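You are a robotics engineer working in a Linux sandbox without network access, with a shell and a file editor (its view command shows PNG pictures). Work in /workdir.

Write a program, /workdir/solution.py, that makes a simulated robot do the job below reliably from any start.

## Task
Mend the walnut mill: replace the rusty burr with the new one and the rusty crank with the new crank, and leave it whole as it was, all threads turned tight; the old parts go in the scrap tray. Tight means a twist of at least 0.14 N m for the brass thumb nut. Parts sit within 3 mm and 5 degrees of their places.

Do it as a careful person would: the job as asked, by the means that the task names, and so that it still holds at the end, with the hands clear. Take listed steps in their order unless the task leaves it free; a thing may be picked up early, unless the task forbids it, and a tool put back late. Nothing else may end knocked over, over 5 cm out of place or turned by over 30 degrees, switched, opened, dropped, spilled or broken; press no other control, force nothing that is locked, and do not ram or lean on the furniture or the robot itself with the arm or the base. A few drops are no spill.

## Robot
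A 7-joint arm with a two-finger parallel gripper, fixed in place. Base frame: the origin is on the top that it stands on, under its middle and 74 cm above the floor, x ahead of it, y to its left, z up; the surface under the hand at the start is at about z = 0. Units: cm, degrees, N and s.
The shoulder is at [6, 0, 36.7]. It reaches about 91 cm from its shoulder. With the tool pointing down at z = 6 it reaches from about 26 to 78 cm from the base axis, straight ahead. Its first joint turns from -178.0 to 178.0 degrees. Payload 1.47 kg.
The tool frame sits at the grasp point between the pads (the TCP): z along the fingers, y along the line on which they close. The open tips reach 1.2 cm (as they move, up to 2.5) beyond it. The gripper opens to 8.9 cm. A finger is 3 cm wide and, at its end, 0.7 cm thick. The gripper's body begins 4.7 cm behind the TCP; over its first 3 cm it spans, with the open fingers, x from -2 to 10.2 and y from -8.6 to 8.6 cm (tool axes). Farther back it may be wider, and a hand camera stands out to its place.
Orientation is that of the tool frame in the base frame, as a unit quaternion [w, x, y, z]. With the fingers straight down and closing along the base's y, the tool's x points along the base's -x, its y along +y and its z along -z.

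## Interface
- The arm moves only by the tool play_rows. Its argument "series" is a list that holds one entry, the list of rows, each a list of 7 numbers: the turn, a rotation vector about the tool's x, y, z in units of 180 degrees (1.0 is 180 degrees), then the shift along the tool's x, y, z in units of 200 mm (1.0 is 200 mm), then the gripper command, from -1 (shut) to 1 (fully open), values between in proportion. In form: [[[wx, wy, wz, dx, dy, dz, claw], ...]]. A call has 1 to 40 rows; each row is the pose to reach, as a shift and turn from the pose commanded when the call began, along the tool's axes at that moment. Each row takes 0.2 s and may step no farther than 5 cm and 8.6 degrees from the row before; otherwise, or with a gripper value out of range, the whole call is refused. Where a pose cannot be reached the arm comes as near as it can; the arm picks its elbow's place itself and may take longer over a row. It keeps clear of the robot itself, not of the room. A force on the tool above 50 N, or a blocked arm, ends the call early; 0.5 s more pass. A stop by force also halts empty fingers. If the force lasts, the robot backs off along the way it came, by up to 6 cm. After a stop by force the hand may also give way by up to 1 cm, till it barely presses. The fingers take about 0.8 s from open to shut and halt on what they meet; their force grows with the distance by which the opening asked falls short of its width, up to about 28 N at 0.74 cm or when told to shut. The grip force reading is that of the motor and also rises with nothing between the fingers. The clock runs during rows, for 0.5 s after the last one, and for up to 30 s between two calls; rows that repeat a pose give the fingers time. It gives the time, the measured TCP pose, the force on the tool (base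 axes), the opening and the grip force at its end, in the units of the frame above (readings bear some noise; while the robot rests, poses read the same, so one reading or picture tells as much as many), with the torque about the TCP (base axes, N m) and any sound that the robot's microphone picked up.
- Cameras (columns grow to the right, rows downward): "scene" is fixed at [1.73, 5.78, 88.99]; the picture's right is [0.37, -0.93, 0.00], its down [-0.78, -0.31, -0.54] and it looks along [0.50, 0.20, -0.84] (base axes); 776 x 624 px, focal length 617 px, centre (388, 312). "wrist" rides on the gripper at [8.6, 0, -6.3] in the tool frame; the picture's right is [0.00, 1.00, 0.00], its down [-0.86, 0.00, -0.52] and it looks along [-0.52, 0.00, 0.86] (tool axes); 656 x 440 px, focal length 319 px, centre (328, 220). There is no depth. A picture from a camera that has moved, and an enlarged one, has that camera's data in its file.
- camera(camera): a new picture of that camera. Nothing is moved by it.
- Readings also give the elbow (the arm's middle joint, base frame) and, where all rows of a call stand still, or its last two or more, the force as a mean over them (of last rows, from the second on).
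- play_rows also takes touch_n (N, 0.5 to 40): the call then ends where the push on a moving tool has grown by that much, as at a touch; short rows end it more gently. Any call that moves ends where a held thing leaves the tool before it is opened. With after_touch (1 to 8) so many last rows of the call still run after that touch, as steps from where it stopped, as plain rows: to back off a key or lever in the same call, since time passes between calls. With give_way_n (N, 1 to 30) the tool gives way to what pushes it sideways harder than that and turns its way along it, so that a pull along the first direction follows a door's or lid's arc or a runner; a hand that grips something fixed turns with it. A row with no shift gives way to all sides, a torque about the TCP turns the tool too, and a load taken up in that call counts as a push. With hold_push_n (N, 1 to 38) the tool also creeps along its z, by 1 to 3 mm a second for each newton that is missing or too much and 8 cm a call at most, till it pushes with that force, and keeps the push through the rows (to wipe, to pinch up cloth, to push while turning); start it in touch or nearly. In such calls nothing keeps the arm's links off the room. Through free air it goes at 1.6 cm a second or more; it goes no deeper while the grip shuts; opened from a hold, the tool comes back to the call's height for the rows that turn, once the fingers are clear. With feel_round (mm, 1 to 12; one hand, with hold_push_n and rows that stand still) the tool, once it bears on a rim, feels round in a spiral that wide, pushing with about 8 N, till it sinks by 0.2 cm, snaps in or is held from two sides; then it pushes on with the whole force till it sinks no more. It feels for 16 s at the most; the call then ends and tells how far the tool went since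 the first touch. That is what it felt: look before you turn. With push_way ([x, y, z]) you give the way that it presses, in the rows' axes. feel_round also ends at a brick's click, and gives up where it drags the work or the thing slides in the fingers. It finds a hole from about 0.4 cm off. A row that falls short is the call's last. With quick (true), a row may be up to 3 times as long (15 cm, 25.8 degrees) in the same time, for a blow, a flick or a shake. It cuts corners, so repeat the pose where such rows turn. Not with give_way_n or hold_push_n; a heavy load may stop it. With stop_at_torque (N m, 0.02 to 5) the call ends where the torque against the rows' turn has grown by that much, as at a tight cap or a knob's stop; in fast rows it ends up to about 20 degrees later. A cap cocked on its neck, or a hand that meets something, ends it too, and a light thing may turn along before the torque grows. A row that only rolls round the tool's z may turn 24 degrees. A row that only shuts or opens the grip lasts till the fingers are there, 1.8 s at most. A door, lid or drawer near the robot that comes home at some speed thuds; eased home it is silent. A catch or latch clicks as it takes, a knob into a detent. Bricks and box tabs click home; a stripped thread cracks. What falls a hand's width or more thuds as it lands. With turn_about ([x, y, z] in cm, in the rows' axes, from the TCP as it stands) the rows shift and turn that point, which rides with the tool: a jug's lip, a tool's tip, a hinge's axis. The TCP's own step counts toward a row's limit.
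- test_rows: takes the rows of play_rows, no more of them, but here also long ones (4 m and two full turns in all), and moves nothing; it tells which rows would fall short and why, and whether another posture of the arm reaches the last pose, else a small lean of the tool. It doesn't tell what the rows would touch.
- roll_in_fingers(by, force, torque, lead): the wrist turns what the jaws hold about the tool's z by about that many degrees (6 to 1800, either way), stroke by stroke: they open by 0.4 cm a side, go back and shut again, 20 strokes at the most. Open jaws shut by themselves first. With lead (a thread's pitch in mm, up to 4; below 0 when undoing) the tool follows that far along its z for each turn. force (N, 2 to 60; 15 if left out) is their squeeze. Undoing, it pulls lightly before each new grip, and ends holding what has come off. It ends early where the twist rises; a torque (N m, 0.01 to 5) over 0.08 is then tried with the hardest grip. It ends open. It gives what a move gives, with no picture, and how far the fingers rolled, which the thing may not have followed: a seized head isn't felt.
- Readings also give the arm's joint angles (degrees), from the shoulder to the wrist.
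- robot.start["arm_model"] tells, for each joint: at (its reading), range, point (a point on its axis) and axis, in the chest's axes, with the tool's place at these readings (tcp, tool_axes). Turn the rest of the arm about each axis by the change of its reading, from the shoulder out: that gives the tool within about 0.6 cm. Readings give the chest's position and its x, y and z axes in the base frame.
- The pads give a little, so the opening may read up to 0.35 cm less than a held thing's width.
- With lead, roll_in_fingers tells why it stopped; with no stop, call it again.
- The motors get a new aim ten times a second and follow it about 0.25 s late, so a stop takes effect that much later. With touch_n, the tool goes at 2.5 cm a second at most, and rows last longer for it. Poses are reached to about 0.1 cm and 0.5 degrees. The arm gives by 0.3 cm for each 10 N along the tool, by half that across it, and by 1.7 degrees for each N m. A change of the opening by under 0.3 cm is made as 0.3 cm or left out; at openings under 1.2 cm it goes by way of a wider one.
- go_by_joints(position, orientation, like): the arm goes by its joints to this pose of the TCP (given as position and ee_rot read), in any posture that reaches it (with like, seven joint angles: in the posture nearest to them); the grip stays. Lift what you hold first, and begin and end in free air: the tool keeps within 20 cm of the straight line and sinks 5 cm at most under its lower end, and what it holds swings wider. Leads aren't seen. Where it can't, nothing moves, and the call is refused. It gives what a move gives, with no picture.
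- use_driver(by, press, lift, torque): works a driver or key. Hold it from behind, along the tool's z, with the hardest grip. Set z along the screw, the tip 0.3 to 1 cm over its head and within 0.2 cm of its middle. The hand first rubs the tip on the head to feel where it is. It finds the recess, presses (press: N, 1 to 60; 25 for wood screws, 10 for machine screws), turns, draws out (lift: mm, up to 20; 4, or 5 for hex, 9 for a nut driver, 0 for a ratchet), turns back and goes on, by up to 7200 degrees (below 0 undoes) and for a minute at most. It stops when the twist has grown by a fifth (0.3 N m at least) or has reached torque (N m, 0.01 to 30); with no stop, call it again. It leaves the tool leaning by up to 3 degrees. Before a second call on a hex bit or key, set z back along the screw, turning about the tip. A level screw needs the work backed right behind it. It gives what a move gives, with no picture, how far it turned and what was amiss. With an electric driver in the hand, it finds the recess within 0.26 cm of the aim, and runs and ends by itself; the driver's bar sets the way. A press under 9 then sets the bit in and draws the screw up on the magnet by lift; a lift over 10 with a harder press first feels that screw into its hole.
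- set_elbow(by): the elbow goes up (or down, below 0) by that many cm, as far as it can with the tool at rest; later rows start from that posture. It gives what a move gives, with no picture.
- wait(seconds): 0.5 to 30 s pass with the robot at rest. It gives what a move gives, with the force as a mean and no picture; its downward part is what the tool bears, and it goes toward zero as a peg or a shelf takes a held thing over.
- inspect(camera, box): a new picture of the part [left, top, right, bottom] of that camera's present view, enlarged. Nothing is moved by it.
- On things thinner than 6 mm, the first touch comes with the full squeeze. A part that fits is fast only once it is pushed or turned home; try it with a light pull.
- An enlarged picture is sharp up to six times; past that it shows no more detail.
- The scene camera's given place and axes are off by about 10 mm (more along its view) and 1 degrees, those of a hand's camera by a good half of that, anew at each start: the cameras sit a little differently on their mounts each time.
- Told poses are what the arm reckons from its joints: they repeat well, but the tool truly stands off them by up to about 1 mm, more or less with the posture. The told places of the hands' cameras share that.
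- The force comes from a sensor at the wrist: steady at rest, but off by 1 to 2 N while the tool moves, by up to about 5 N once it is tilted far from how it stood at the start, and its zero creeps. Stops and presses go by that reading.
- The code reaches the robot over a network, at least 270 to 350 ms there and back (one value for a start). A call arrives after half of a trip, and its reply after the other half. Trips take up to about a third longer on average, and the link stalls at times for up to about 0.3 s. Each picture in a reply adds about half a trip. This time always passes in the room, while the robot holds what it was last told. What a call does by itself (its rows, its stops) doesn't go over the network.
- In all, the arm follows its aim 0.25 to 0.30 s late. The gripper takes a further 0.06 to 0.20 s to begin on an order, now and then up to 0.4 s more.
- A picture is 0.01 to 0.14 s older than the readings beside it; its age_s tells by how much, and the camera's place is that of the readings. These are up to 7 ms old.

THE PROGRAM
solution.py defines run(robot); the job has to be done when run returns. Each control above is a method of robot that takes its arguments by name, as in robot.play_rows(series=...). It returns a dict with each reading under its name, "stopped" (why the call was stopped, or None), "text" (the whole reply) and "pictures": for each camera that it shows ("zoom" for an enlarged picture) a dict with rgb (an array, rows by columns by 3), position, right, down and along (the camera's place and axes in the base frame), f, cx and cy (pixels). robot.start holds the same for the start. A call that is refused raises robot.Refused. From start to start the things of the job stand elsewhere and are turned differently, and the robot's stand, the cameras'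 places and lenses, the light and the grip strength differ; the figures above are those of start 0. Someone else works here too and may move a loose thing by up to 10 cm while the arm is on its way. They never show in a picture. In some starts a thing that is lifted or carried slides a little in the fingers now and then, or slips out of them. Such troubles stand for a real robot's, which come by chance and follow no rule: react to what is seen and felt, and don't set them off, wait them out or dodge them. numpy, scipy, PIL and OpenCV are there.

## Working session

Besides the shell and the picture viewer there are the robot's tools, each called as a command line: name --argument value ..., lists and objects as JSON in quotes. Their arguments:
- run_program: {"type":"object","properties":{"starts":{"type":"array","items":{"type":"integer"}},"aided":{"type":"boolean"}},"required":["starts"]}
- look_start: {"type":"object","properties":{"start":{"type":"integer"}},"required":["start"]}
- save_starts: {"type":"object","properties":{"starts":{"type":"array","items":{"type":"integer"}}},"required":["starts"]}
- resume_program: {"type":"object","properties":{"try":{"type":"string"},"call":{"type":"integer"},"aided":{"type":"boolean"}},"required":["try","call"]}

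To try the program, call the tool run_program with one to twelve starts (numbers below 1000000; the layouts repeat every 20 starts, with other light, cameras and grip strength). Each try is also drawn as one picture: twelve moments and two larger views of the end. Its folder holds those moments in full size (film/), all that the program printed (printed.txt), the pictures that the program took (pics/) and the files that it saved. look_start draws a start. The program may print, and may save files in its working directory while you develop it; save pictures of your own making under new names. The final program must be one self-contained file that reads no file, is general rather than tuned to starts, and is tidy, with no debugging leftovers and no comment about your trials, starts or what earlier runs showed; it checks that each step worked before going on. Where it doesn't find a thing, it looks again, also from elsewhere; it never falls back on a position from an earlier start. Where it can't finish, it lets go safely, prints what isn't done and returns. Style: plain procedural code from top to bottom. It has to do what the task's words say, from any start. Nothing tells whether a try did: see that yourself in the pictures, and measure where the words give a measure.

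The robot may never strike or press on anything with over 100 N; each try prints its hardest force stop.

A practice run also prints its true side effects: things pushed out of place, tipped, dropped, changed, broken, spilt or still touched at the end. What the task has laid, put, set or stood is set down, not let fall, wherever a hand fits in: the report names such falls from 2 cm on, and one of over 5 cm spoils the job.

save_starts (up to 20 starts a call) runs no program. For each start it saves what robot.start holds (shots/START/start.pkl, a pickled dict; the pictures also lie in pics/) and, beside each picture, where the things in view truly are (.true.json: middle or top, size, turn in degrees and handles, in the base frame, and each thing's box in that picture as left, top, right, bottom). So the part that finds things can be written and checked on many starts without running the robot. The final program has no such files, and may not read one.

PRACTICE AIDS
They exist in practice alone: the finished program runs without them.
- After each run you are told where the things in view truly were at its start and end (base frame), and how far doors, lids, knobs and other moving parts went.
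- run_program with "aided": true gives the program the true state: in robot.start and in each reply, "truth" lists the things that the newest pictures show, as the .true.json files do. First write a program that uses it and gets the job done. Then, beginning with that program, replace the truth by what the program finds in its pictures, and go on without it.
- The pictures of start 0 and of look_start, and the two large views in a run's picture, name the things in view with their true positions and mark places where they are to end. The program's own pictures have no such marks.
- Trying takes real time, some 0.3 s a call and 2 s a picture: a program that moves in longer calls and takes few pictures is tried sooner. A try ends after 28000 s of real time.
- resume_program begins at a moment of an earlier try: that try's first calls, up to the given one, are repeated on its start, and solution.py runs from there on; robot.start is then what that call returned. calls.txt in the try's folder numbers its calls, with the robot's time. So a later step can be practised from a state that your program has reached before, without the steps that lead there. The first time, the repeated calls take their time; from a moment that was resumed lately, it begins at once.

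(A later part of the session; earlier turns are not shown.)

```bash
cd /workdir; ls; ls dev; wc -l dev/p1.py dev/p2.py dev/p3.py dev/dbg2.py; cat dev/p1.py
```

```text
dev
pics
runs
shots
solution.py
start0
data.py
dbg.py
dbg2.py
drop.py
e1.py
e10.py
e11.py
e12.py
e2.py
e3.py
e4.py
e5.py
e6.py
e7.py
e8.py
e9.py
kin.py
ld.py
lib0.py
m0.png
m1.png
mk.sh
mont.py
mounts.pkl
off.py
p1.py
p2.py
p3.py
p3_old1.py
rs.py
sm.sh
state.py
t1.py
t2.py
t3.py
  166 dev/p1.py
  401 dev/p2.py
  680 dev/p3.py
   56 dev/dbg2.py
 1303 total
import itertools
import types

import cv2
import numpy as np
from scipy import ndimage, optimize, spatial
from scipy.spatial.transform import Rotation

# Lengths are in cm and angles in degrees, in the base frame.
UP = np.array([0.0, 0.0, 1.0])
SHOULDER = np.array([6.0, 0.0, 36.7])
MAX_TURN = 160          # hand yaw either side of straight out, within the last joint's range

# Heights on the mill, which stands on the bench at z = 0.
SHOULDER_TOP = 13.3     # the burr's shoulder, on which the crank rests
BURR_TOP = 14.2
SPINDLE_TOP = 15.2
NUT_TOP = 16.3
PITCH = 0.125           # of the spindle's thread
KNOB = 8.4              # from the crank's hub to its knob
SAG = 9.5               # how far a crank without its nut hangs down
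TWIST = 0.20            # N m for the nut, well over the 0.14 that counts as tight

# A part's place is the middle of its top face; for a crank, that of its hub.
HEIGHT = {"nut": 1.9, "burr": 8.7, "crank": 1.1}

S = types.SimpleNamespace()


class Trouble(Exception):
    """A step did not work."""


class Dropped(Trouble):
    """The held part left the fingers."""


# ---------------------------------------------------------------- geometry

def wrap(angle, period=360):
    return (angle + period / 2) % period - period / 2


def spin(axis, angle):
    return Rotation.from_rotvec(np.asarray(axis, float) * angle, degrees=True).as_matrix()


def way(yaw):
    return np.array([np.cos(np.radians(yaw)), np.sin(np.radians(yaw)), 0.0])


def bearing(v):
    return float(np.degrees(np.arctan2(v[1], v[0])))


def at(p, z):
    return np.array([p[0], p[1], z], float)


def apart(a, b):
    return float(np.hypot(a[0] - b[0], a[1] - b[1]))


def hand(yaw, pitch=0.0):
    """Fingers down, camera side towards yaw; pitch tips the fingers towards the camera side."""
    return spin(UP, yaw) @ np.diag([1.0, -1.0, -1.0]) @ spin([0, 1, 0], pitch)


def tip_length(gap):
    """How far the finger tips reach beyond the TCP at this opening."""
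    return float(np.sqrt(5.5 ** 2 - (gap / 2 - 0.9) ** 2) - 3.0)


def polar(p, R):
    """A pose as radius, azimuth, height, hand turn and lean about the shoulder's axis."""
    azimuth = bearing(p - SHOULDER)
    local = spin(UP, -azimuth) @ R
    axis = np.cross(-UP, local[:, 2])
    lean = axis / max(np.linalg.norm(axis), 1e-9) * np.degrees(np.arccos(np.clip(-local[2, 2], -1, 1)))
    turn = bearing(spin(lean, -1) @ local[:, 0])
    return np.array([apart(p, SHOULDER), azimuth, p[2], turn, lean[0], lean[1]])


def unpolar(c):
    return at(SHOULDER + c[0] * way(c[1]), c[2]), spin(UP, c[1]) @ spin([c[4], c[5], 0], 1) @ hand(c[3])


def reach_margin(p, R):
    """Room left before the arm is stretched out or folded up at this pose; below 0 it is out of reach."""
    z = R[:, 2]
    out = p - 24.7 * z - SHOULDER
    radial = at(out, 0) - (at(out, 0) @ z) * z
    span = np.linalg.norm(out - 7.6 * radial / np.linalg.norm(radial))
    return min(64.3 - span, np.hypot(*out[:2]) - 19.5, apart(p, SHOULDER) - 14, (MAX_TURN - abs(polar(p, R)[3])) / 3)


# ---------------------------------------------------------------- motion

def pose_of(reply):
    w, x, y, z = reply["ee_rot"]
    return np.array(reply["position"], float), Rotation.from_quat([x, y, z, w]).as_matrix()


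def play(poses, gap=None, **options):
    """Moves through the poses, one row each, and keeps track of the commanded pose."""
    if gap is not None:
        S.gap = gap
    claw = float(np.clip(S.gap / 4.45 - 1, -1, 1))
    for first in range(0, len(poses), 40):
        part = poses[first:first + 40]
        rows = [[*map(float, Rotation.from_matrix(S.R.T @ R).as_rotvec() / np.pi),
                 *map(float, S.R.T @ (p - S.p) / 20), claw] for p, R in part]
        S.reply = S.robot.play_rows(series=[rows], **options)
        start, (S.p, S.R) = S.p, part[-1]
        p, R = pose_of(S.reply)
        line = (S.p - start) / max(np.linalg.norm(S.p - start), 1e-9)
        if S.reply["stopped"]:
            S.p = start + line * ((p - start) @ line)
        if np.linalg.norm(p - S.p) > 0.45 or np.degrees(Rotation.from_matrix(R.T @ S.R).magnitude()) > 1.5:
            S.p, S.R = p, R
        if S.held and S.reply["finger_gap"] < S.held.width - 0.6:
            raise Dropped(f"the {S.held.name} slipped out of the fingers")
        if S.reply["stopped"]:
            break
    return S.reply


def move(p=None, R=None, step=4.0, hold=0, **options):
    """A straight move; hold adds rows at rest."""
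    p = S.p if p is None else np.asarray(p, float)
    turn = Rotation.from_matrix(S.R.T @ (S.R if R is None else R)).as_rotvec(degrees=True)
    n = max(1, int(np.ceil(max(np.linalg.norm(p - S.p) / step, np.linalg.norm(turn) / 8))))
    poses = [(S.p + (p - S.p) * k / n, S.R @ spin(turn, k / n)) for k in range(1, n + 1)]
    return play(poses + poses[-1:] * hold, **options)


def arc(start, end):
    """Poses along a way round the shoulder's axis that keeps the last joint within its range."""
    a, b = polar(*start), polar(*end)
    a[3] += 360 * np.round((-S.reply["joint angles"][6] - a[3]) / 360)
    d = b - a
    length = np.linalg.norm([d[0], np.radians(d[1]) * max(a[0], b[0]), d[2]])
    angle = np.hypot(d[1] + d[3], abs(d[1]) * 0.6 + np.hypot(d[4], d[5])) + 0.3 * abs(d[3]) * (np.abs([a[4:], b[4:]]).max() > 1)
    n = max(1, int(np.ceil(max(length / 4, angle / 8))))
    return [unpolar(a + d * k / n) for k in range(1, n + 1)]


def swing(p, R):
    return play(arc((S.p, S.R), (p, R)))


def fingers(gap, hold=0):
    return play([(S.p, S.R)] * (1 + hold), gap=gap)["finger_gap"]


def raise_elbow():
    if abs(S.reply["joint angles"][2]) > 20:
        S.reply = S.robot.set_elbow(by=30)


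def unfold(p, R):
    """Brings the arm, in free air, to this pose in the posture with the elbow up and the upper arm untwisted."""
    x, y, z, w = Rotation.from_matrix(R).as_quat()
    S.reply = S.robot.go_by_joints(position=p.tolist(), orientation=[w, x, y, z],
                                   like=[bearing(p - SHOULDER), 0, 0, 120, 0, 60, -polar(p, R)[3]])
    S.p, S.R = p, R
```

```bash
cd /workdir; cat dev/p2.py
```

```text
# ---------------------------------------------------------------- pictures

def view_of(picture, on_hand=True):
    image = np.log(cv2.GaussianBlur(np.asarray(picture["rgb"], np.float32), (0, 0), 0.7) + 6)
    return types.SimpleNamespace(
        image=image, on_hand=on_hand, origin=np.array(picture["position"], float), f=picture["f"],
        axes=np.array([picture["right"], picture["down"], picture["along"]], float).T,
        centre=np.array([picture["cx"], picture["cy"]], float) - 0.5)


def lens(view, mount=None):
    """The camera's place and axes, with the measured error of its mount taken out."""
    mount = (S.mount if mount is None else mount) * view.on_hand
    return view.origin + view.axes @ mount[:3], view.axes @ spin(mount[3:], 1)


def project(view, points, mount=None):
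    origin, axes = lens(view, mount)
    d = (points - origin) @ axes
    return view.centre + view.f * d[..., :2] / np.maximum(d[..., 2:], 0.1)


def sample(image, pixels):
    flat = pixels.reshape(-1, 2).astype(np.float32)
    rows = np.resize(flat, (len(flat) // 1024 + 1, 1024, 2))
    values = cv2.remap(image, rows, None, cv2.INTER_LINEAR, borderMode=cv2.BORDER_CONSTANT)
    return values.reshape(-1, *image.shape[2:])[:len(flat)].reshape(*pixels.shape[:-1], *image.shape[2:])


def ramp(x, low, high):
    return np.clip((x - low) / (high - low), 0, 1).astype(np.float32)


def tints(view):
    """Brightness, redness and blueness on a log scale."""
    r, g, b = np.moveaxis(view.image, -1, 0)
    return np.stack([g, r - g, b - g])


def measure_wood(views):
    """The bench is the commonest warm colour; every other colour is judged against it."""
    t = np.hstack([tints(v)[:, ::4, ::4].reshape(3, -1) for v in views])
    t = t[:, t[1] - t[2] > 0.2]
    t = t[:, t[0] > np.median(t[0]) - 0.1]
    S.wood = np.median(t, axis=1).astype(np.float32)


def stuff(view, kind):
    """How much each pixel looks like the material, from 0 to 1."""
    light, red, blue = tints(view) - S.wood[:, None, None]
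    if kind == "brass":
        return ramp(-blue, 0.15, 0.35) * ramp(-abs(red - 0.03), -0.25, -0.15)
    if kind == "steel":
        return ramp(blue - red, 0.12, 0.4) * ramp(light, -0.7, -0.3) * ramp(red, -0.45, -0.35)
    if kind == "rust":
        return ramp(red, 0.08, 0.2) * ramp(-red, -0.55, -0.42) * ramp(-light, 0.15, 0.35)
    if kind == "red":
        return ramp(red, 0.33, 0.45) * ramp(blue, 0.05, 0.15)
    if kind == "enamel":
        return ramp(blue - red, 0.1, 0.2) * ramp(-light, -0.25, -0.05)
    return ramp(-abs(red), -0.09, -0.05) * ramp(-abs(blue), -0.13, -0.08) * ramp(light, -0.9, -0.6)


# ---------------------------------------------------------------- finding things

def box(x, y, length, width):
    return (abs(x) < length / 2) & (abs(y) < width / 2)


def crank_shape(x, y):
    body = box(x, y, 2.8, 2.8) | box(x - 4.0, y, 5.4, 1.6)
    round_it = box(x, y, 4.6, 4.6) | box(x - 4.0, y, 5.4, 3.6)
    hole = box(x, y, 1.4, 1.4)
    return [(body & ~box(x, y, 1.6, 1.6), 1), (round_it & ~body, -1.3), (hole, -0.3)]


def ring_shape(inner, outer, clear):
    def shape(x, y):
        r = np.hypot(x, y)
        return [((r >= inner) & (r < outer), 1), ((r > outer + 0.4) & (r < clear), -0.8), (r < inner - 0.1, -0.3)]
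    return shape


def tray_shape(x, y):
    return [(box(x, y, 19, 14), 1), (box(x, y, 23, 18) & ~box(x, y, 19.5, 14.5), -0.7)]


def match(views, kind, shape, size, centre, span, cell, yaws=(0,)):
    """Scores a flat shape at every spot within span of centre and every yaw, over the best two views."""
    half, pad = int(span / cell), int(size / cell)
    x, y = np.meshgrid(*[np.arange(-half - pad, half + pad + 1) * cell] * 2, indexing="ij")
    spots = centre + np.stack([x, y, 0 * x], -1)
    maps = [sample(stuff(v, kind), project(v, spots)) for v in views]
    x, y = x[half:-half, half:-half], y[half:-half, half:-half]
    scores = []
    for yaw in yaws:
        c, s, _ = way(yaw)
        kernel = sum(weight * part / max(part.sum(), 1) for part, weight in shape(c * x + s * y, c * y - s * x))
        each = np.sort([cv2.matchTemplate(m, kernel.astype(np.float32), cv2.TM_CCORR) for m in maps], axis=0)
        scores.append(each[-2:].mean(0))
    return np.array(scores), spots[pad:-pad, pad:-pad]


def peaks(scores, spots, yaws=(0,), count=3):
    """The best few (score, place, yaw), each at least 4 cm from the others."""
    best, found = scores.max(0), []
    for _ in range(count):
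        i = np.unravel_index(best.argmax(), best.shape)
        found.append((float(best[i]), spots[i], float(yaws[scores[:, i[0], i[1]].argmax()])))
        best[np.linalg.norm(spots - spots[i], axis=-1) < 4] = -1
    return found


def find_nut_on_mill(views, centre):
    nut, spots = match(views, "brass", ring_shape(0.5, 1.45, 2.8), 3, at(centre, NUT_TOP), 45, 0.3)
    bowl, _ = match(views, "enamel", ring_shape(3.2, 5.2, 7.5), 8, at(centre, 12), 45, 0.3)
    return peaks(np.minimum(nut, 1.5 * bowl), spots)


def find_nut(views, centre, span, cell=0.3):
    return peaks(*match(views, "brass", ring_shape(0.5, 1.45, 2.8), 3, centre, span, cell))


def find_burr(views, centre, span, cell=0.2):
    return peaks(*match(views, "steel", ring_shape(0.5, 1.05, 2.2), 2.4, at(centre, 8.3), span, cell))


def find_crank(views, centre, span, cell=0.35, kind="steel"):
    yaws = np.arange(0, 360, 6)
    return peaks(*match(views, kind, crank_shape, 7.5, centre, span, cell, yaws), yaws)


def find_tray(views, centre, span):
    yaws = np.arange(0, 180, 3)
    return peaks(*match(views, "red", tray_shape, 15, at(centre, 2.0), span, 0.5, yaws), yaws)


# ---------------------------------------------------------------- fitting edges

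def circle(radius, z, count=40):
    normals = np.array([way(a) for a in np.arange(count) * 360 / count])
    return np.hstack([normals * radius + z * UP, normals])


def line(a, b, z, count=10):
    a, b = at(a, z), at(b, z)
    normal = np.cross(b - a, UP) / np.linalg.norm(b - a)
    return np.array([[*(a + (b - a) * t), *normal] for t in np.linspace(0.1, 0.9, count)])


def square(side, z, count=10):
    corners = [way(a) * side / np.sqrt(2) for a in range(45, 406, 90)]
    return np.vstack([line(a, b, z, count) for a, b in zip(corners, corners[1:])])


def crank_edges(hole=True):
    arm = [line([1.8, y], [6.0, y], -0.5, 14) for y in (-0.8, 0.8)]
    return np.vstack([square(2.8, 0), square(1.58, 0), *arm] if hole else arm)


def fit_edges(views, edges, p, R, slack, reach=(0.25, 0.12, 0.07), axes=None):
    """Moves a model's edges onto those in the views.

    slack is how far the pose may be off: three shifts and three turns, along the model's own axes
    unless others are given. Gives the pose and the share of the edge points that found an edge.
    """
    slack, axes = np.array(slack, float), R if axes is None else axes

    def posed(x):
        return p + axes @ (x[:3] * slack[:3]), spin(axes @ (x[3:] * slack[3:]), 1) @ R

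    def misses(x):
        q, Q = posed(x)
        points = q + edges[:, :3] @ Q.T
        return np.concatenate([((project(v, points) - hit) * normal).sum(1) * weight for v, hit, normal, weight in seen])

    x = np.zeros(6)
    for width in reach:
        q, Q = posed(x)
        points, normals = q + edges[:, :3] @ Q.T, edges[:, 3:] @ Q.T
        tangents = np.cross(Q[:, 2], normals)
        seen = []
        for v in views:
            here = project(v, points)
            along = project(v, points + 0.02 * tangents) - here
            normal = along[:, ::-1] * [1, -1] / np.linalg.norm(along, axis=1, keepdims=True)
            scale = v.f / np.linalg.norm(q - lens(v)[0])
            steps = np.arange(-width - 0.04, width + 0.041, 0.01)
            pixels = here[:, None] + normal[:, None] * steps[:, None] * scale
            profile = np.mean([sample(v.image, pixels + k * along[:, None]) for k in (-2, -1, 0, 1, 2)], axis=0)
            slope = np.linalg.norm(ndimage.gaussian_filter1d(profile, 2.0, axis=1, order=1), axis=2)[:, 4:-4] * 5
            best = (slope * np.exp(-0.5 * (steps[4:-4] / width) ** 2)).argmax(1)
            within = np.all((here > 3) & (here < np.array(v.image.shape[1::-1]) - 4), axis=1)
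            weight = ramp(slope[np.arange(len(best)), best], 0.03, 0.12) * within
            seen.append((v, here + normal * steps[4:-4][best, None] * scale, normal, weight / scale))
        x = optimize.least_squares(lambda x: np.r_[misses(x), x * width / 8], x, loss="cauchy", f_scale=width / 3).x
    strong = np.concatenate([s[3] > 0.3 * s[3].max() for s in seen])
    return (*posed(x), float(np.mean(strong & (abs(misses(x)) < 0.04))))


def find_hole(view, p, radius):
    """The middle of the round hole near p."""
    x, y = np.meshgrid(*[np.arange(-0.8, 0.81, 0.04)] * 2)
    spots = p + np.stack([x.ravel(), y.ravel(), 0 * x.ravel()], -1)
    rim = circle(radius, 0, 24)
    outside, inside = (sample(view.image, project(view, spots[:, None] + rim[:, :3] + k * rim[:, 3:])) for k in (0.08, -0.08))
    return spots[np.minimum(np.linalg.norm(outside - inside, axis=2), 0.5).mean(1).argmax()]


def fit_nut(view, guess, span=1.6, slack=0):
    """The middle of the nut's top face, seen from above."""
    score, p, _ = peaks(*match([view], "brass", ring_shape(0.5, 1.45, 2.4), 2.5, guess, span, 0.08), count=1)[0]
    p, _, share = fit_edges([view], circle(0.43, 0), find_hole(view, p, 0.43), np.eye(3), [0.3, 0.3, slack, 0, 0, 0], (0.1, 0.07))
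    return p, share * (score > 0.3)


def calibrate(views, guess):
    """Finds the hand camera's mounting error and the spindle's place from views of the nut."""
    for _ in range(2):
        fits = [(v, *fit_nut(v, guess, slack=0.5)) for v in views]
        marks = [(v, project(v, p)) for v, p, share in fits if share > 0.5]
        if len(marks) < 6:
            return None

        def misses(x):
            nut = at(x[6:], NUT_TOP)
            off = [(project(v, nut, x[:6]) - mark) * np.linalg.norm(nut - v.origin) / v.f for v, mark in marks]
            return np.r_[np.ravel(off), x[:6] * 0.03 / 0.5]

        x = optimize.least_squares(misses, np.r_[S.mount, guess[:2]]).x
        x = optimize.least_squares(misses, x, loss="soft_l1", f_scale=0.05).x
        S.mount, guess = x[:6], at(x[6:], NUT_TOP)
    S.dbg = misses(x)[:-6], [f[2] for f in fits]
    return guess if np.median(abs(misses(x))) < 0.08 else None


def crank_direction(views, nut):
    """The yaw of the rusty crank on the mill."""
    yaws = np.arange(0, 360, 2)
    arm = np.array([[r, y, 0] for r in np.arange(2.4, 6.6, 0.3) for y in (-0.6, 0, 0.6)])
    spots = at(nut, SHOULDER_TOP + 0.6) + np.array([arm @ spin(UP, yaw).T for yaw in yaws])
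    score = np.mean([sample(stuff(v, "rust"), project(v, spots)).mean(1) for v in views], axis=0)
    R = spin(UP, yaws[ndimage.gaussian_filter1d(score, 1.5, mode="wrap").argmax()])
    _, R, share = fit_edges(views, crank_edges(hole=False), at(nut, SHOULDER_TOP + 1.1), R, [0, 0.05, 0, 0, 0, 10])
    return bearing(R[:, 0]), min(share, 2 * score.max())


def contrast(views, edges, poses, width):
    """How sharp the views are across a model's edges, for each of the poses."""
    points = np.array([p + edges[:, :3] @ R.T for p, R in poses])
    normals = np.array([edges[:, 3:] @ R.T for _, R in poses])
    total = 0
    for v in views:
        across = np.array([sample(v.image, project(v, points + k * width * normals)) for k in (-1, -0.5, 0, 0.5, 1)])
        total = total + np.minimum(np.linalg.norm(np.diff(across, axis=0), axis=-1).sum(0), 0.4).mean(1)
    return total / len(views)


def burr_edges(view, p, R):
    """The edges of the burr's top, and the half of its shoulder that faces the camera."""
    shoulder = circle(1.1, -0.9)
    return np.vstack([circle(0.475, 0), square(1.4, 0), shoulder[shoulder[:, 3:] @ (R.T @ (view.origin - p)) > 0]])


def square_yaw(views, p):
    """The yaw along which the sides of the burr's square smear least."""
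    yaws, score = np.arange(0, 90, 0.5), 0
    side = np.array([[[a, b, 0] for b in np.linspace(-0.5, 0.5, 21)] for a in np.arange(0.56, 0.9, 0.015)])
    spots = p + np.array([[side @ spin(UP, yaw + k).T for k in (0, 90, 180, 270)] for yaw in yaws])
    for v in views:
        profiles = sample(v.image, project(v, spots)).mean(3)
        score = score + np.sqrt((np.diff(profiles, axis=2) ** 2).sum((2, 3))).sum(1)
    return float(yaws[ndimage.gaussian_filter1d(score, 2, mode="wrap").argmax()])


def fit_burr(view, guess, span=1.2):
    """The middle of the burr's top face and the yaw of its square."""
    _, p, _ = peaks(*match([view], "steel", ring_shape(0.5, 1.05, 2.0), 2.1, guess - 0.3 * UP, span, 0.06), count=1)[0]
    p = find_hole(view, at(p, guess[2]), 0.475)
    R = spin(UP, square_yaw([view], p))
    p, R, share = fit_edges([view], burr_edges(view, p, R), p, R, [0.3, 0.3, 0, 0, 0, 0], (0.1, 0.06))
    return p, bearing(R[:, 0]), share


def fit_crank(views, guess, yaw, span=1.2):
    """The middle of the hub's top face and the yaw of the arm."""
    yaws = yaw + np.arange(-12, 13, 2)
    _, p, yaw = peaks(*match(views[-1:], "steel", crank_shape, 7.5, guess - 0.2 * UP, span, 0.1, yaws), yaws, 1)[0]
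    p, R, share = fit_edges(views, crank_edges(), at(p, guess[2]), spin(UP, yaw), [0.5, 0.5, 0, 0, 0, 5])
    return p, bearing(R[:, 0]), share


# ---------------------------------------------------------------- free room

def ray(view, pixels):
    origin, axes = lens(view)
    d = np.c_[(pixels - view.centre) / view.f, np.ones(len(pixels))] @ axes.T
    return origin, d / np.linalg.norm(d, axis=1, keepdims=True)


def surface_points(views):
    """Points in space that two views agree on."""
    sift, points = cv2.SIFT_create(1500), [np.zeros((0, 3))]
    marks = [sift.detectAndCompute(np.clip(np.exp(v.image[..., 1] - S.wood[0]) * 130, 0, 255).astype(np.uint8), None)
             for v in views]
    for i, j in itertools.combinations(range(len(views)), 2):
        if min(len(marks[i][0]), len(marks[j][0])) < 2 or np.linalg.norm(views[i].origin - views[j].origin) < 8:
            continue
        pairs = [m for m, n in cv2.BFMatcher().knnMatch(marks[i][1], marks[j][1], k=2) if m.distance < 0.8 * n.distance]
        a, u = ray(views[i], np.array([marks[i][0][m.queryIdx].pt for m in pairs]).reshape(-1, 2))
        b, v = ray(views[j], np.array([marks[j][0][m.trainIdx].pt for m in pairs]).reshape(-1, 2))
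        n = np.cross(u, v)
        size = np.maximum((n * n).sum(1), 1e-9)
        reach = (np.cross(b - a, v) * n).sum(1) / size
        points.append((a + u * reach[:, None])[(abs(n @ (b - a)) < 0.25 * np.sqrt(size)) & (size > 0.02)])
    return np.vstack(points)


def leaning_board(points):
    """The plane z = ax + by + c of a large sloping face, such as a leaflet's, and the points on it."""
    points = points[(points[:, 2] > 2) & (points[:, 2] < 32)]
    rows, best = np.c_[points[:, :2], np.ones(len(points))], np.zeros(len(points), bool)
    for three in np.random.default_rng(0).integers(0, max(len(points), 1), (400 * (len(points) > 30), 3)):
        plane = np.linalg.lstsq(rows[three], points[three, 2], rcond=None)[0]
        on = abs(rows @ plane - points[:, 2]) < 0.7
        if on.sum() > best.sum() and 0.4 < np.hypot(*plane[:2]) < 4:
            best = on
    if best.sum() < 30:
        return None, None
    return np.linalg.lstsq(rows[best], points[best, 2], rcond=None)[0], points[best]


def map_room(views, known):
    """Maps the distance to whatever stands round the mill, apart from the known things.

    A line of sight that ends on bare bench runs through free room.
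    """
    S.corner = np.round(at(S.mill, 0)) - [60, 60, 0]
    cells = S.corner + np.moveaxis(np.mgrid[:121, :121, :30], 0, -1)
    free, seen = np.zeros((2, *cells.shape[:3]), bool)
    for v in views:
        patches, _ = ndimage.label(ndimage.binary_opening(ndimage.binary_closing(stuff(v, "wood") > 0.5, iterations=2), iterations=3))
        bench = (patches > 0) & (np.bincount(patches.ravel())[patches] > 2500)
        values = sample(np.where(bench, 2, 1).astype(np.float32), project(v, cells))
        free |= values > 1.9
        seen |= values > 0.9
    ground = cells[:, :, 0]
    standing = ndimage.binary_opening(~free[..., 0] & (post_distance(ground, known) > 1.5), np.ones((3, 3)))
    heights = ((seen & ~free) * np.arange(1, 31)).max(2) * ndimage.binary_dilation(standing) + 0.0
    heights[standing] = np.maximum(heights[standing], 1)
    heights[np.linalg.norm(ground, axis=-1) < 27] = np.minimum(heights, 10)[np.linalg.norm(ground, axis=-1) < 27]
    plane, on_it = leaning_board(surface_points(views))
    if plane is not None:
        near = spatial.cKDTree(on_it[:, :2]).query(ground[..., :2])[0] < 14
        heights[near] = np.minimum(heights, np.maximum(ground[..., :2] @ plane[:2] + plane[2] + 0.5, 1))[near]
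    S.dbg = heights, plane, on_it
    S.room = ndimage.distance_transform_edt(np.arange(60) >= heights[..., None])


def post_distance(points, posts):
    """The distance to the nearest of some upright cylinders, each given as x, y, radius and top."""
    posts = np.reshape(posts, (-1, 4))
    beside = np.linalg.norm(points[..., None, :2] - posts[:, :2], axis=-1) - posts[:, 2]
    return np.hypot(np.maximum(beside, 0), np.maximum(points[..., None, 2] - posts[:, 3], 0)).min(-1, initial=99)


def posts_of(name):
    """A rough outline of a known thing where it stands now."""
    p, yaw = S.places[name]
    if name == "mill":
        base = [(x, y, 2.0, 1.6) for x in (-4.6, -2, 2, 4.6) for y in (-3.1, 0, 3.1)]
        local = [(0, 0, 5.5, 12.7), (0, 0, 1.5, 16.3), (0, -4.8, 1.9, 5.5), *base]
    elif name == "tray":
        local = [(x, y, 0.7, 2.9) for x in np.linspace(-9.2, 9.2, 15) for y in np.linspace(-6.7, 6.7, 11)
                 if abs(x) > 9 or abs(y) > 6.5]
    elif "crank" in name:
        local = [(0, 0, 1.9, p[2]), (3, 0, 1.3, p[2]), (5.5, 0, 1.3, p[2]), (8.4, 0, 1.3, p[2] + 3.4)]
    elif "burr" in name:
        local = [(0, 0, 1.1, p[2]), (0, 0, 2.2, p[2] - 5)]
    else:
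        local = [(0, 0, 1.5, p[2])]
    return [(*(p + spin(UP, yaw) @ [x, y, 0])[:2], radius, top) for x, y, radius, top in local]


def room_at(points, ignore=()):
    """The distance from each point to the nearest thing on the bench."""
    mapped = ndimage.map_coordinates(S.room, np.moveaxis(points - S.corner, -1, 0), order=1, mode="nearest") - 0.5
    return np.minimum(mapped, post_distance(points, [c for name in S.places if name not in ignore for c in posts_of(name)]))


def hand_points(gap):
    """Points on the outside of the fingers, their links, the camera, the body and the wrist, in the tool frame."""
    half, tip = gap / 2, tip_length(gap)
    blocks = [((-1.5, 1.5), (half, half + 0.9), (tip, tip - 1.2)), ((-1.6, 1.6), (half, half + 2.0), (0, -2.5)),
              ((-2, 2), (0, 5.9 + 0.31 * gap), (-4.4, -8)), ((4, 10.3), (0, 4.8), (-4.7, -10)),
              ((-6.1, -2), (0, 3.5), (-6.5, -12)), ((-3.8, 3.8), (0, 5.4), (-5, -19)), ((-5.5, 5.5), (0, 5.5), (-19, -31))]
    points = np.array([p for block in blocks for p in itertools.product(
        *[np.linspace(a, b, int(abs(b - a) / 2.2) + 2) for a, b in block])])
    return np.vstack([points, points * [1, -1, 1]])
```

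```bash
cd /workdir; sed -n 1,420p dev/p3.py
```

```text
# ---------------------------------------------------------------- looking and travelling

def snap(camera="wrist"):
    return view_of(S.robot.camera(camera=camera)["pictures"][camera], camera == "wrist")


def zoom(point, radius):
    """An enlarged picture from the hand camera of what lies within radius of a point."""
    p, R = pose_of(S.reply)
    eye = types.SimpleNamespace(**{**vars(S.eye), "origin": p + R @ S.eye.origin, "axes": R @ S.eye.axes})
    size = np.array(eye.image.shape[1::-1])
    half = size * np.clip(eye.f * radius / np.linalg.norm(point - eye.origin) / size[1], 1 / 12, 0.5) * 1.15
    middle = np.clip(project(eye, point), np.minimum(half, size / 2), np.maximum(size - half, size / 2))
    corners = np.clip([middle - half, middle + half], 0, size).round().astype(int)
    return view_of(S.robot.inspect(camera="wrist", box=corners.ravel().tolist())["pictures"]["zoom"])


def kind_of(name):
    return name.split()[-1]


def held_points():
    """Points on the outside of the held part, in the tool frame."""
    if not S.held:
        return np.zeros((0, 3))
    rings = {"nut": [(0, 1.5, -1.9)], "burr": [(0, 2.2, -8.7), (0, 1.6, -4.5)],
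             "crank": [(0, 1.9, -1.1), (4.2, 0.9, -1.1), (KNOB, 1.2, -1.1)]}[kind_of(S.held.name)]
    local = np.vstack([circle(radius, z, 8)[:, :3] + [x, 0, 0] for x, radius, z in rings])
    return S.held.offset + local @ S.held.turn.T


def ease(p, R, gap, ignore=()):
    """The least of the hand's distance from other things and the arm's reach to spare."""
    margin = reach_margin(p, R)
    return margin if margin < 0 else min(1 + margin, room_at(p + hand_points(gap) @ R.T, ignore).min())


def travel(p, R):
    """Takes the hand up, across and down to a pose, as low as leaves room for it and what it holds."""
    body = np.vstack([hand_points(max(S.gap, S.reply["finger_gap"])), held_points()])
    low = held_points() @ S.R.T
    floor = 2.5 - low[:, 2].min(initial=-2.5)
    options = [(a, b) for a in [S.p[2], *np.arange(S.p[2] + 4, 48, 4)] for b in [p[2], *np.arange(p[2] + 4, 48, 4)]
               if min(a, b) >= min(floor, p[2], 30) or apart(p, S.p) < 1]
    best = None
    for a, b in sorted(options, key=lambda o: sum(o) + 0.1 * abs(o[0] - o[1])):
        poses = [(at(S.p, a), S.R)] + arc((at(S.p, a), S.R), (at(p, b), R))
        room = min(2.5 + 2 * reach_margin(*pose) for pose in poses[1:])
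        if best is None or room > best[0]:
            room = min(room, room_at(np.array([q + body @ Q.T for q, Q in poses[::2] + poses[-1:]])).min())
        if best is None or room > best[0]:
            best = room, a, poses[1:]
        if room >= 2.5:
            break
    _, a, poses = best
    rise = [(at(S.p, z), S.R) for z in np.arange(S.p[2] + 2, a + 0.1, 2)]
    top = poses[-1][0][2]
    sink = [(at(p, z), R) for z in np.arange(top - 2, p[2] - 0.1, -2)]
    play(rise + rise[-1:] + poses + poses[-1:] * bool(sink) + sink)
    if S.reply["stopped"]:
        raise Trouble("the arm met something on its way")


def go(p, R):
    """Travels to a pose, keeping the elbow up and the upper arm untwisted."""
    for _ in range(4):
        raise_elbow()
        if abs(S.reply["joint angles"][2]) > 50:
            if abs(S.reply["joint angles"][1]) > 7:
                travel(S.lookout, spin(UP, S.azimuth - bearing(S.p - SHOULDER)) @ S.R)
            else:
                move(S.p + 4 * UP, step=2)
            unfold(S.p, S.R)
        travel(p, R)
        q, Q = pose_of(S.reply)
        if np.linalg.norm(q - p) < 0.6 and np.degrees(Rotation.from_matrix(Q.T @ R).magnitude()) < 3:
            return raise_elbow()
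    raise Trouble("the arm did not get where it was sent")


def survey(centre, azimuth):
    """Pictures from six places high above the bench."""
    views = []
    for out, across, pitch in [(-8, 0, 22), (-8, 16, 22), (12, 16, 34), (12, 0, 34), (12, -16, 34), (-8, -16, 22)]:
        swing(centre + out * way(azimuth) + across * way(azimuth + 90), hand(azimuth, pitch))
        views.append(snap())
    return views


def on_bench(found, least):
    """Those finds that are good enough and lie on open bench."""
    return [f for f in found if f[0] > least and room_at(at(f[1], 1.5)[None], ignore=list(S.places))[0] > 0]


def search(name, views, centre, span):
    """Where a loose part might be in the views, best first."""
    centre = at(centre, HEIGHT[kind_of(name)])
    if name == "nut":
        return on_bench(find_nut(views, centre, span), 0.4)
    if name == "new burr":
        return [f for f in on_bench(find_burr(views, centre, span), 0.45) if apart(f[1], S.mill) > 7]
    return on_bench(find_crank(views, centre - 0.3 * UP, span), 0.35)


def look_closely(name):
    """Measures a loose part where it is believed to be; tells whether it is there."""
    p, yaw = S.places[name]
    if name == "nut":
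        found, share = fit_nut(zoom(p, 3.2), p)
    elif name == "new burr":
        found, yaw, share = fit_burr(zoom(p, 2.6), p)
    else:
        found, yaw, share = fit_crank([zoom(p + 2.5 * way(yaw), 5.5)], p, yaw)
    note("look", name, found, yaw, share)
    if share > 0.7:
        S.places[name] = at(found, p[2]), yaw
    return share > 0.7


def find_again(name):
    """Looks for a part that is not where it was, first from here and then from above."""
    p = S.places[name][0]
    found = search(name, [snap()], p, 16)
    if not found:
        go(S.lookout, hand(S.azimuth, 31))
        found = search(name, survey(S.lookout, S.azimuth), S.mill, 50)
    if not found:
        raise Trouble(f"the {name} is nowhere to be seen")
    S.places[name] = at(found[0][1], p[2]), found[0][2]


# ---------------------------------------------------------------- handling parts

def grip_pose(name, grip, place=None):
    """The hand's pose for a grip, given as the spot on the part, the hand's yaw on it and its pitch."""
    p, yaw = place or S.places[name]
    spot, turn, pitch = grip
    along, depth, back = {"nut": (0, 1.0, 2.0), "shaft": (0, 1.7, 1.7), "hub sides": (0, 0.35, 1.95),
                          "hub ends": (0, 0, 2.03), "knob": (KNOB, -1.9, 1.3)}[spot]
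    R = hand(turn + (yaw if "crank" in name else 0), pitch)
    return p + along * way(yaw) - depth * UP - back * R[:, 2], R


OPENING = {"nut": 4.2, "shaft": 3.6, "hub sides": 4.0, "hub ends": 3.6, "knob": 3.8}
WIDTH = {"nut": 2.9, "shaft": 2.15, "hub sides": 2.8, "hub ends": 2.8, "knob": 2.35}


def grip_worth(name, grip, ignore=()):
    p, R = grip_pose(name, grip)
    room = ease(p, R, OPENING[grip[0]], (name, *ignore))
    return min(room, 2.5) - 0.02 * abs(grip[2]) - 0.002 * abs(polar(p, R)[3])


def all_round(spot, pitches):
    return [(spot, turn, pitch) for turn in range(0, 360, 15) for pitch in pitches]


def touch(z, force=3, step=0.15):
    """Goes down slowly, at most to z; tells whether something stopped it."""
    return bool(move(at(S.p, z), step=step, touch_n=force)["stopped"])


def take_hold(name, spot, p, Q):
    """Shuts the fingers on a part whose pose is known."""
    gap = fingers(0, hold=2)
    if abs(gap - WIDTH[spot]) > 0.3:
        fingers(OPENING[spot])
        return False
    q, R = pose_of(S.reply)
    offset = R.T @ (p - q)
    pinched = R.T @ (p + Q[:, 0] * KNOB * (spot == "knob") - q)
    S.held = types.SimpleNamespace(name=name, spot=spot, width=gap, offset=offset - [0, pinched[1], 0], turn=R.T @ Q)
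    S.places.pop(name, None)
    return True


def let_go():
    held, S.held = S.held, None
    fingers(OPENING[held.spot], hold=1)


def held_pose():
    p, R = pose_of(S.reply)
    return p + R @ S.held.offset, R @ S.held.turn


def carrying(p, Q):
    """The hand's pose that gives the held part this pose."""
    R = Q @ S.held.turn.T
    return p - R @ S.held.offset, R


def held_face():
    """The edges on the held part's top face, as the hand camera sees them now."""
    view = zoom(held_pose()[0], 2.4)
    view.origin, view.axes, side = S.eye.origin, S.eye.axes, np.array([0, 1, 0])
    x, y = np.mgrid[-2:2:0.025, -2:2:0.025][..., None]
    face = sample(view.image, project(view, S.held.offset + x * np.cross(S.held.turn[:, 2], side) + y * side))
    return np.minimum(np.linalg.norm([ndimage.gaussian_gradient_magnitude(face[..., c], 1.5) for c in range(3)], axis=0), 0.12)


def has_slid():
    """Tells whether the held part has moved in the fingers since it was gripped."""
    rim = 36 if "crank" in S.held.name else 50
    scores = cv2.matchTemplate(held_face(), S.held.face[rim:-rim, rim:-rim], cv2.TM_CCOEFF_NORMED)
    shift = (np.array(np.unravel_index(scores.argmax(), scores.shape)) - rim) * 0.025
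    note("slid", S.held.name, shift, float(scores.max()))
    return abs(shift[0]) > 0.17


def pick_up(name, grips):
    """Picks a loose part off the bench with the best of the grips; False where none of them fits."""
    for _ in range(5):
        grip = max(grips, key=lambda g: grip_worth(name, g))
        note("grip", name, grip, grip_worth(name, grip))
        if grip_worth(name, grip) < 0.3:
            return False
        S.gap = OPENING[grip[0]]
        planned, R = grip_pose(name, grip)
        go(planned + 13 * UP, R)
        if not look_closely(name):
            find_again(name)
            continue
        p, R = grip_pose(name, grip)
        move(p + 3.5 * UP, R, step=2.5)
        if not look_closely(name) or apart(grip_pose(name, grip)[0], p) > 0.5:
            move(S.p + 10 * UP)
            continue
        p, R = grip_pose(name, grip)
        move(p + 3.0 * UP, R)
        if grip[0] == "hub ends":
            down = touch(p[2] - 0.5, force=2, step=0.12) and abs(S.p[2] - p[2]) < 0.35
            move(at(p, S.reply["position"][2] + 0.08))
        else:
            down = not touch(p[2], force=4, step=0.3)
        top, yaw = S.places[name]
        if down and take_hold(name, grip[0], top, spin(UP, bearing(R[:, 0]) if name == "nut" else yaw)):
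            S.held.face = held_face()
            move(S.p + 2 * UP, step=0.5)
            return True
        move(S.p + 10 * UP, step=2)
    raise Trouble(f"could not take hold of the {name}")


def set_down(top, yaw):
    """Lowers the held part until it rests with its top face here, and lets go."""
    name = S.held.name
    p, R = carrying(top, spin(UP, yaw))
    if apart(p, S.p) > 0.5 or S.p[2] < p[2] + 2:
        go(p + 4 * UP, R)
    move(p + 1.8 * UP, R, step=2)
    if not touch(p[2] - 1.0):
        raise Trouble(f"the {name} met nothing to rest on")
    move(at(S.p, S.reply["position"][2] + 0.05))
    S.places[name] = at(held_pose()[0], top[2]), yaw
    let_go()
    move(S.p + 5 * UP, step=1.5)


def free_spot(grips, height):
    """A place and yaw on the open bench near the mill, to put the held part and to take it again from."""
    name, options = S.held.name, []
    for radius, angle, yaw in itertools.product((14, 18, 23), range(0, 360, 20), range(0, 360, 30)):
        top = at(S.mill + radius * way(angle), height)
        p, R = carrying(top, spin(UP, yaw))
        if reach_margin(p, R) > 1.5 and 24 < apart(top, SHOULDER) < 62 and not in_tray(top, -3):
            room = room_at(p + held_points() @ R.T).min()
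            options.append((min(room, 7) / 2 - 0.03 * apart(p, S.p) - 0.002 * abs(polar(p, R)[3]), top, yaw))
    best = None
    for score, top, yaw in sorted(options, key=lambda o: -o[0])[:80]:
        again = max([ease(*grip_pose(name, g, (top, yaw)), OPENING[g[0]]) for g in grips], default=3)
        room = min(ease(*carrying(top, spin(UP, yaw)), OPENING[S.held.spot]), again, 3)
        if room > 1 and (best is None or score + room > best[0]):
            best = score + room, top, yaw
    if best is None:
        raise Trouble(f"no free spot for the {name}")
    return best[1:]


def in_tray(p, margin):
    middle, yaw = S.places["tray"]
    x, y, _ = (p - middle) @ spin(UP, yaw)
    return abs(x) < 9.2 - margin and abs(y) < 6.7 - margin


def tray_spots(name):
    """Places and yaws for a part inside the tray, each with the room that it leaves for the burr."""
    middle, tray_yaw = S.places["tray"]
    grid = np.array([[x, y, 0] for x in np.arange(-6, 6.1, 1) for y in np.arange(-3.6, 3.7, 0.9)])
    tops = at(middle, 0.4 + HEIGHT[kind_of(name)]) + grid @ spin(UP, tray_yaw).T
    room = room_at(tops * [1, 1, 0] + UP, [name]) - 2.2
    if "burr" in name:
        return [(top, yaw, min(r, 2.5)) for top, r in zip(tops, room) if r > 0.5 for yaw in range(0, 360, 15)]
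    reach = np.array([reach_margin(at(top, 9), hand(bearing(top - SHOULDER), 24)) for top in tops])
    spots = []
    for top, yaw in itertools.product(tops[::2], tray_yaw + np.arange(0, 360, 15)):
        if in_tray(top, 2.7) and in_tray(top + KNOB * way(yaw), 2.2):
            posts = [(*(top + r * way(yaw))[:2], 1.9 - 0.07 * r, 9) for r in np.linspace(0, KNOB, 5)]
            left = np.minimum.reduce([room, reach + 0.5, post_distance(tops, posts) - 2.2]).max()
            spots.append((top, yaw, 3 * min(left, 1.0) + 0.5 * min(left, 2.5) - 2))
    return spots


def best_in_tray(name, offset, turn, spot):
    """The easiest of the tray's spots for a part held this way."""
    options, tips = [], np.array([[x, y * (OPENING[spot] / 2 + 0.9), 2.4] for x in (-1.5, 1.5) for y in (-1, 1)])
    for top, yaw, score in tray_spots(name):
        R = spin(UP, yaw) @ turn.T
        p = top - R @ offset
        if all(in_tray(tip, 0.7) or tip[2] > 4 for tip in p + tips @ R.T) and reach_margin(p, R) > 0:
            options.append((score + min(reach_margin(p, R), 2) - 0.002 * abs(polar(p, R)[3]), top, yaw, p, R))
    options = sorted(options, key=lambda o: -o[0])[:40]
    return max([(score + 3 * min(ease(p, R, OPENING[spot], [name]) - 1, 0.3), top, yaw)
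                for score, top, yaw, p, R in options], key=lambda o: o[0], default=(-99, None, None))


def check_tray():
    """Looks whether the tray still stands where it did, and follows it if not."""
    middle, yaw = S.places["tray"]
    view = snap()
    x, y = np.meshgrid(*[np.arange(-25, 25, 0.5)] * 2)
    pixels = project(view, at(middle, 2) + np.stack([x, y, 0 * x], -1) @ spin(UP, yaw).T)
    red, wood = sample(stuff(view, "red"), pixels), sample(stuff(view, "wood"), pixels)
    misplaced = red[~box(x, y, 22, 17)].sum() + wood[box(x, y, 16.5, 11.5)].sum()
    note("tray", misplaced / 4, red.sum() / 4)
    if misplaced < 30 and red.sum() > 150:
        return True
    go(S.lookout, hand(S.azimuth, 31))
    score, middle, yaw = find_tray(survey(S.lookout, S.azimuth), middle, 25)[0]
    if score < 0.5:
        raise Trouble("the scrap tray is nowhere to be seen")
    S.places["tray"] = middle, yaw
    return False


def scrap():
    """Sets the held part down in the tray."""
    for _ in range(3):
        _, top, yaw = best_in_tray(S.held.name, S.held.offset, S.held.turn, S.held.spot)
        if top is None:
            break
        p, R = carrying(top, spin(UP, yaw))
        go(at(p, max(p[2] + 5, 14)), R)
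        if check_tray():
            return set_down(top, yaw)
    raise Trouble(f"found no room in the tray for the {S.held.name}")


def take_off_mill(name, grips, Q):
    """Takes a part off the spindle with a grip that also reaches into the tray."""
    top, _ = S.places[name]

    def worth(grip):
        p, R = grip_pose(name, grip)
        here = grip_worth(name, grip, ["mill"])
        frame = Q if "crank" in name else spin(UP, grip[1])
        return -99 if here < 0.3 else here + best_in_tray(name, R.T @ (top - p), R.T @ frame, grip[0])[0]

    grip = max(grips, key=worth)
    note("grip", name, grip, worth(grip))
    p, R = grip_pose(name, grip)
    S.gap = OPENING[grip[0]]
    go(at(p, 21), R)
    move(p + 2.5 * UP, step=2)
    if touch(p[2], force=4, step=0.3) or not take_hold(name, grip[0], top, Q if "crank" in name else spin(UP, grip[1])):
        raise Trouble(f"could not take hold of the {name}")
    clear = p[2] + SPINDLE_TOP + 1.5 - (top[2] - HEIGHT[kind_of(name)])
    move(at(S.p, p[2] + 1.5), step=0.3)
    move(at(S.p, clear), step=1.0)


def lower_onto(axis, yaw, rim, seat, step):
    """Lowers the held part over the spindle, from the rim down onto its seat; tells whether it got there.

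    Where it meets the rim, it is tried a step aside.
    """
    height = HEIGHT[kind_of(S.held.name)]
    for x, y in [(0, 0), (1, 0), (-1, 0), (2, 0), (-2, 0), (0, 1), (0, -1), (1.5, 1), (-1.5, -1), (1.5, -1), (-1.5, 1)]:
        offset = step * spin(UP, bearing(S.R[:, 0])) @ [x, y, 0]
        p, R = carrying(at(axis, rim + height) + offset, spin(UP, yaw))
        move(p + 0.35 * UP, R, step=0.5, hold=1)
        if has_slid():
            break
        stopped = touch(p[2] - 0.7, step=0.1)
        if not stopped and rim - seat > 2:
            stopped = touch(p[2] - (rim - seat) + 0.8, force=8, step=0.4)
        if not stopped:
            touch(p[2] - (rim - seat) - 0.6, step=0.12)
        under = held_pose()[0][2] - height
        note("lowered", offset, under - seat, S.reply["force"])
        if under < seat + 0.3:
            return True
        move(at(S.p, max(S.p[2], p[2]) + 0.5), step=0.5)
    move(S.p + 1.5 * UP, step=0.5)
    return False


# ---------------------------------------------------------------- the nut

def stroke(angle, per_row=24, hold=0, **options):
    """Turns the hand about the spindle, following the thread while it holds the nut."""
    n = int(abs(angle) / per_row) + 1
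    rise = PITCH * angle / 360 * (S.gap == 0)
    poses = [(S.p + rise * k / n * UP, spin(S.R[:, 2], -angle * k / n) @ S.R) for k in range(1, n + 1)]
    return play(poses + poses[-1:] * hold, **options)


def on_thread():
    """Pulls lightly at the nut and tells whether the thread holds it."""
    z = S.p[2]
    before = move(hold=2)["mean force"][2]
    after = move(at(S.p, z + 0.35), step=0.12, hold=3)["mean force"][2]
    note("pull", before, after)
    if after - before < -1.5 or after < S.weightless - 2.5:
        move(at(S.p, z))
        return True
    return False
```

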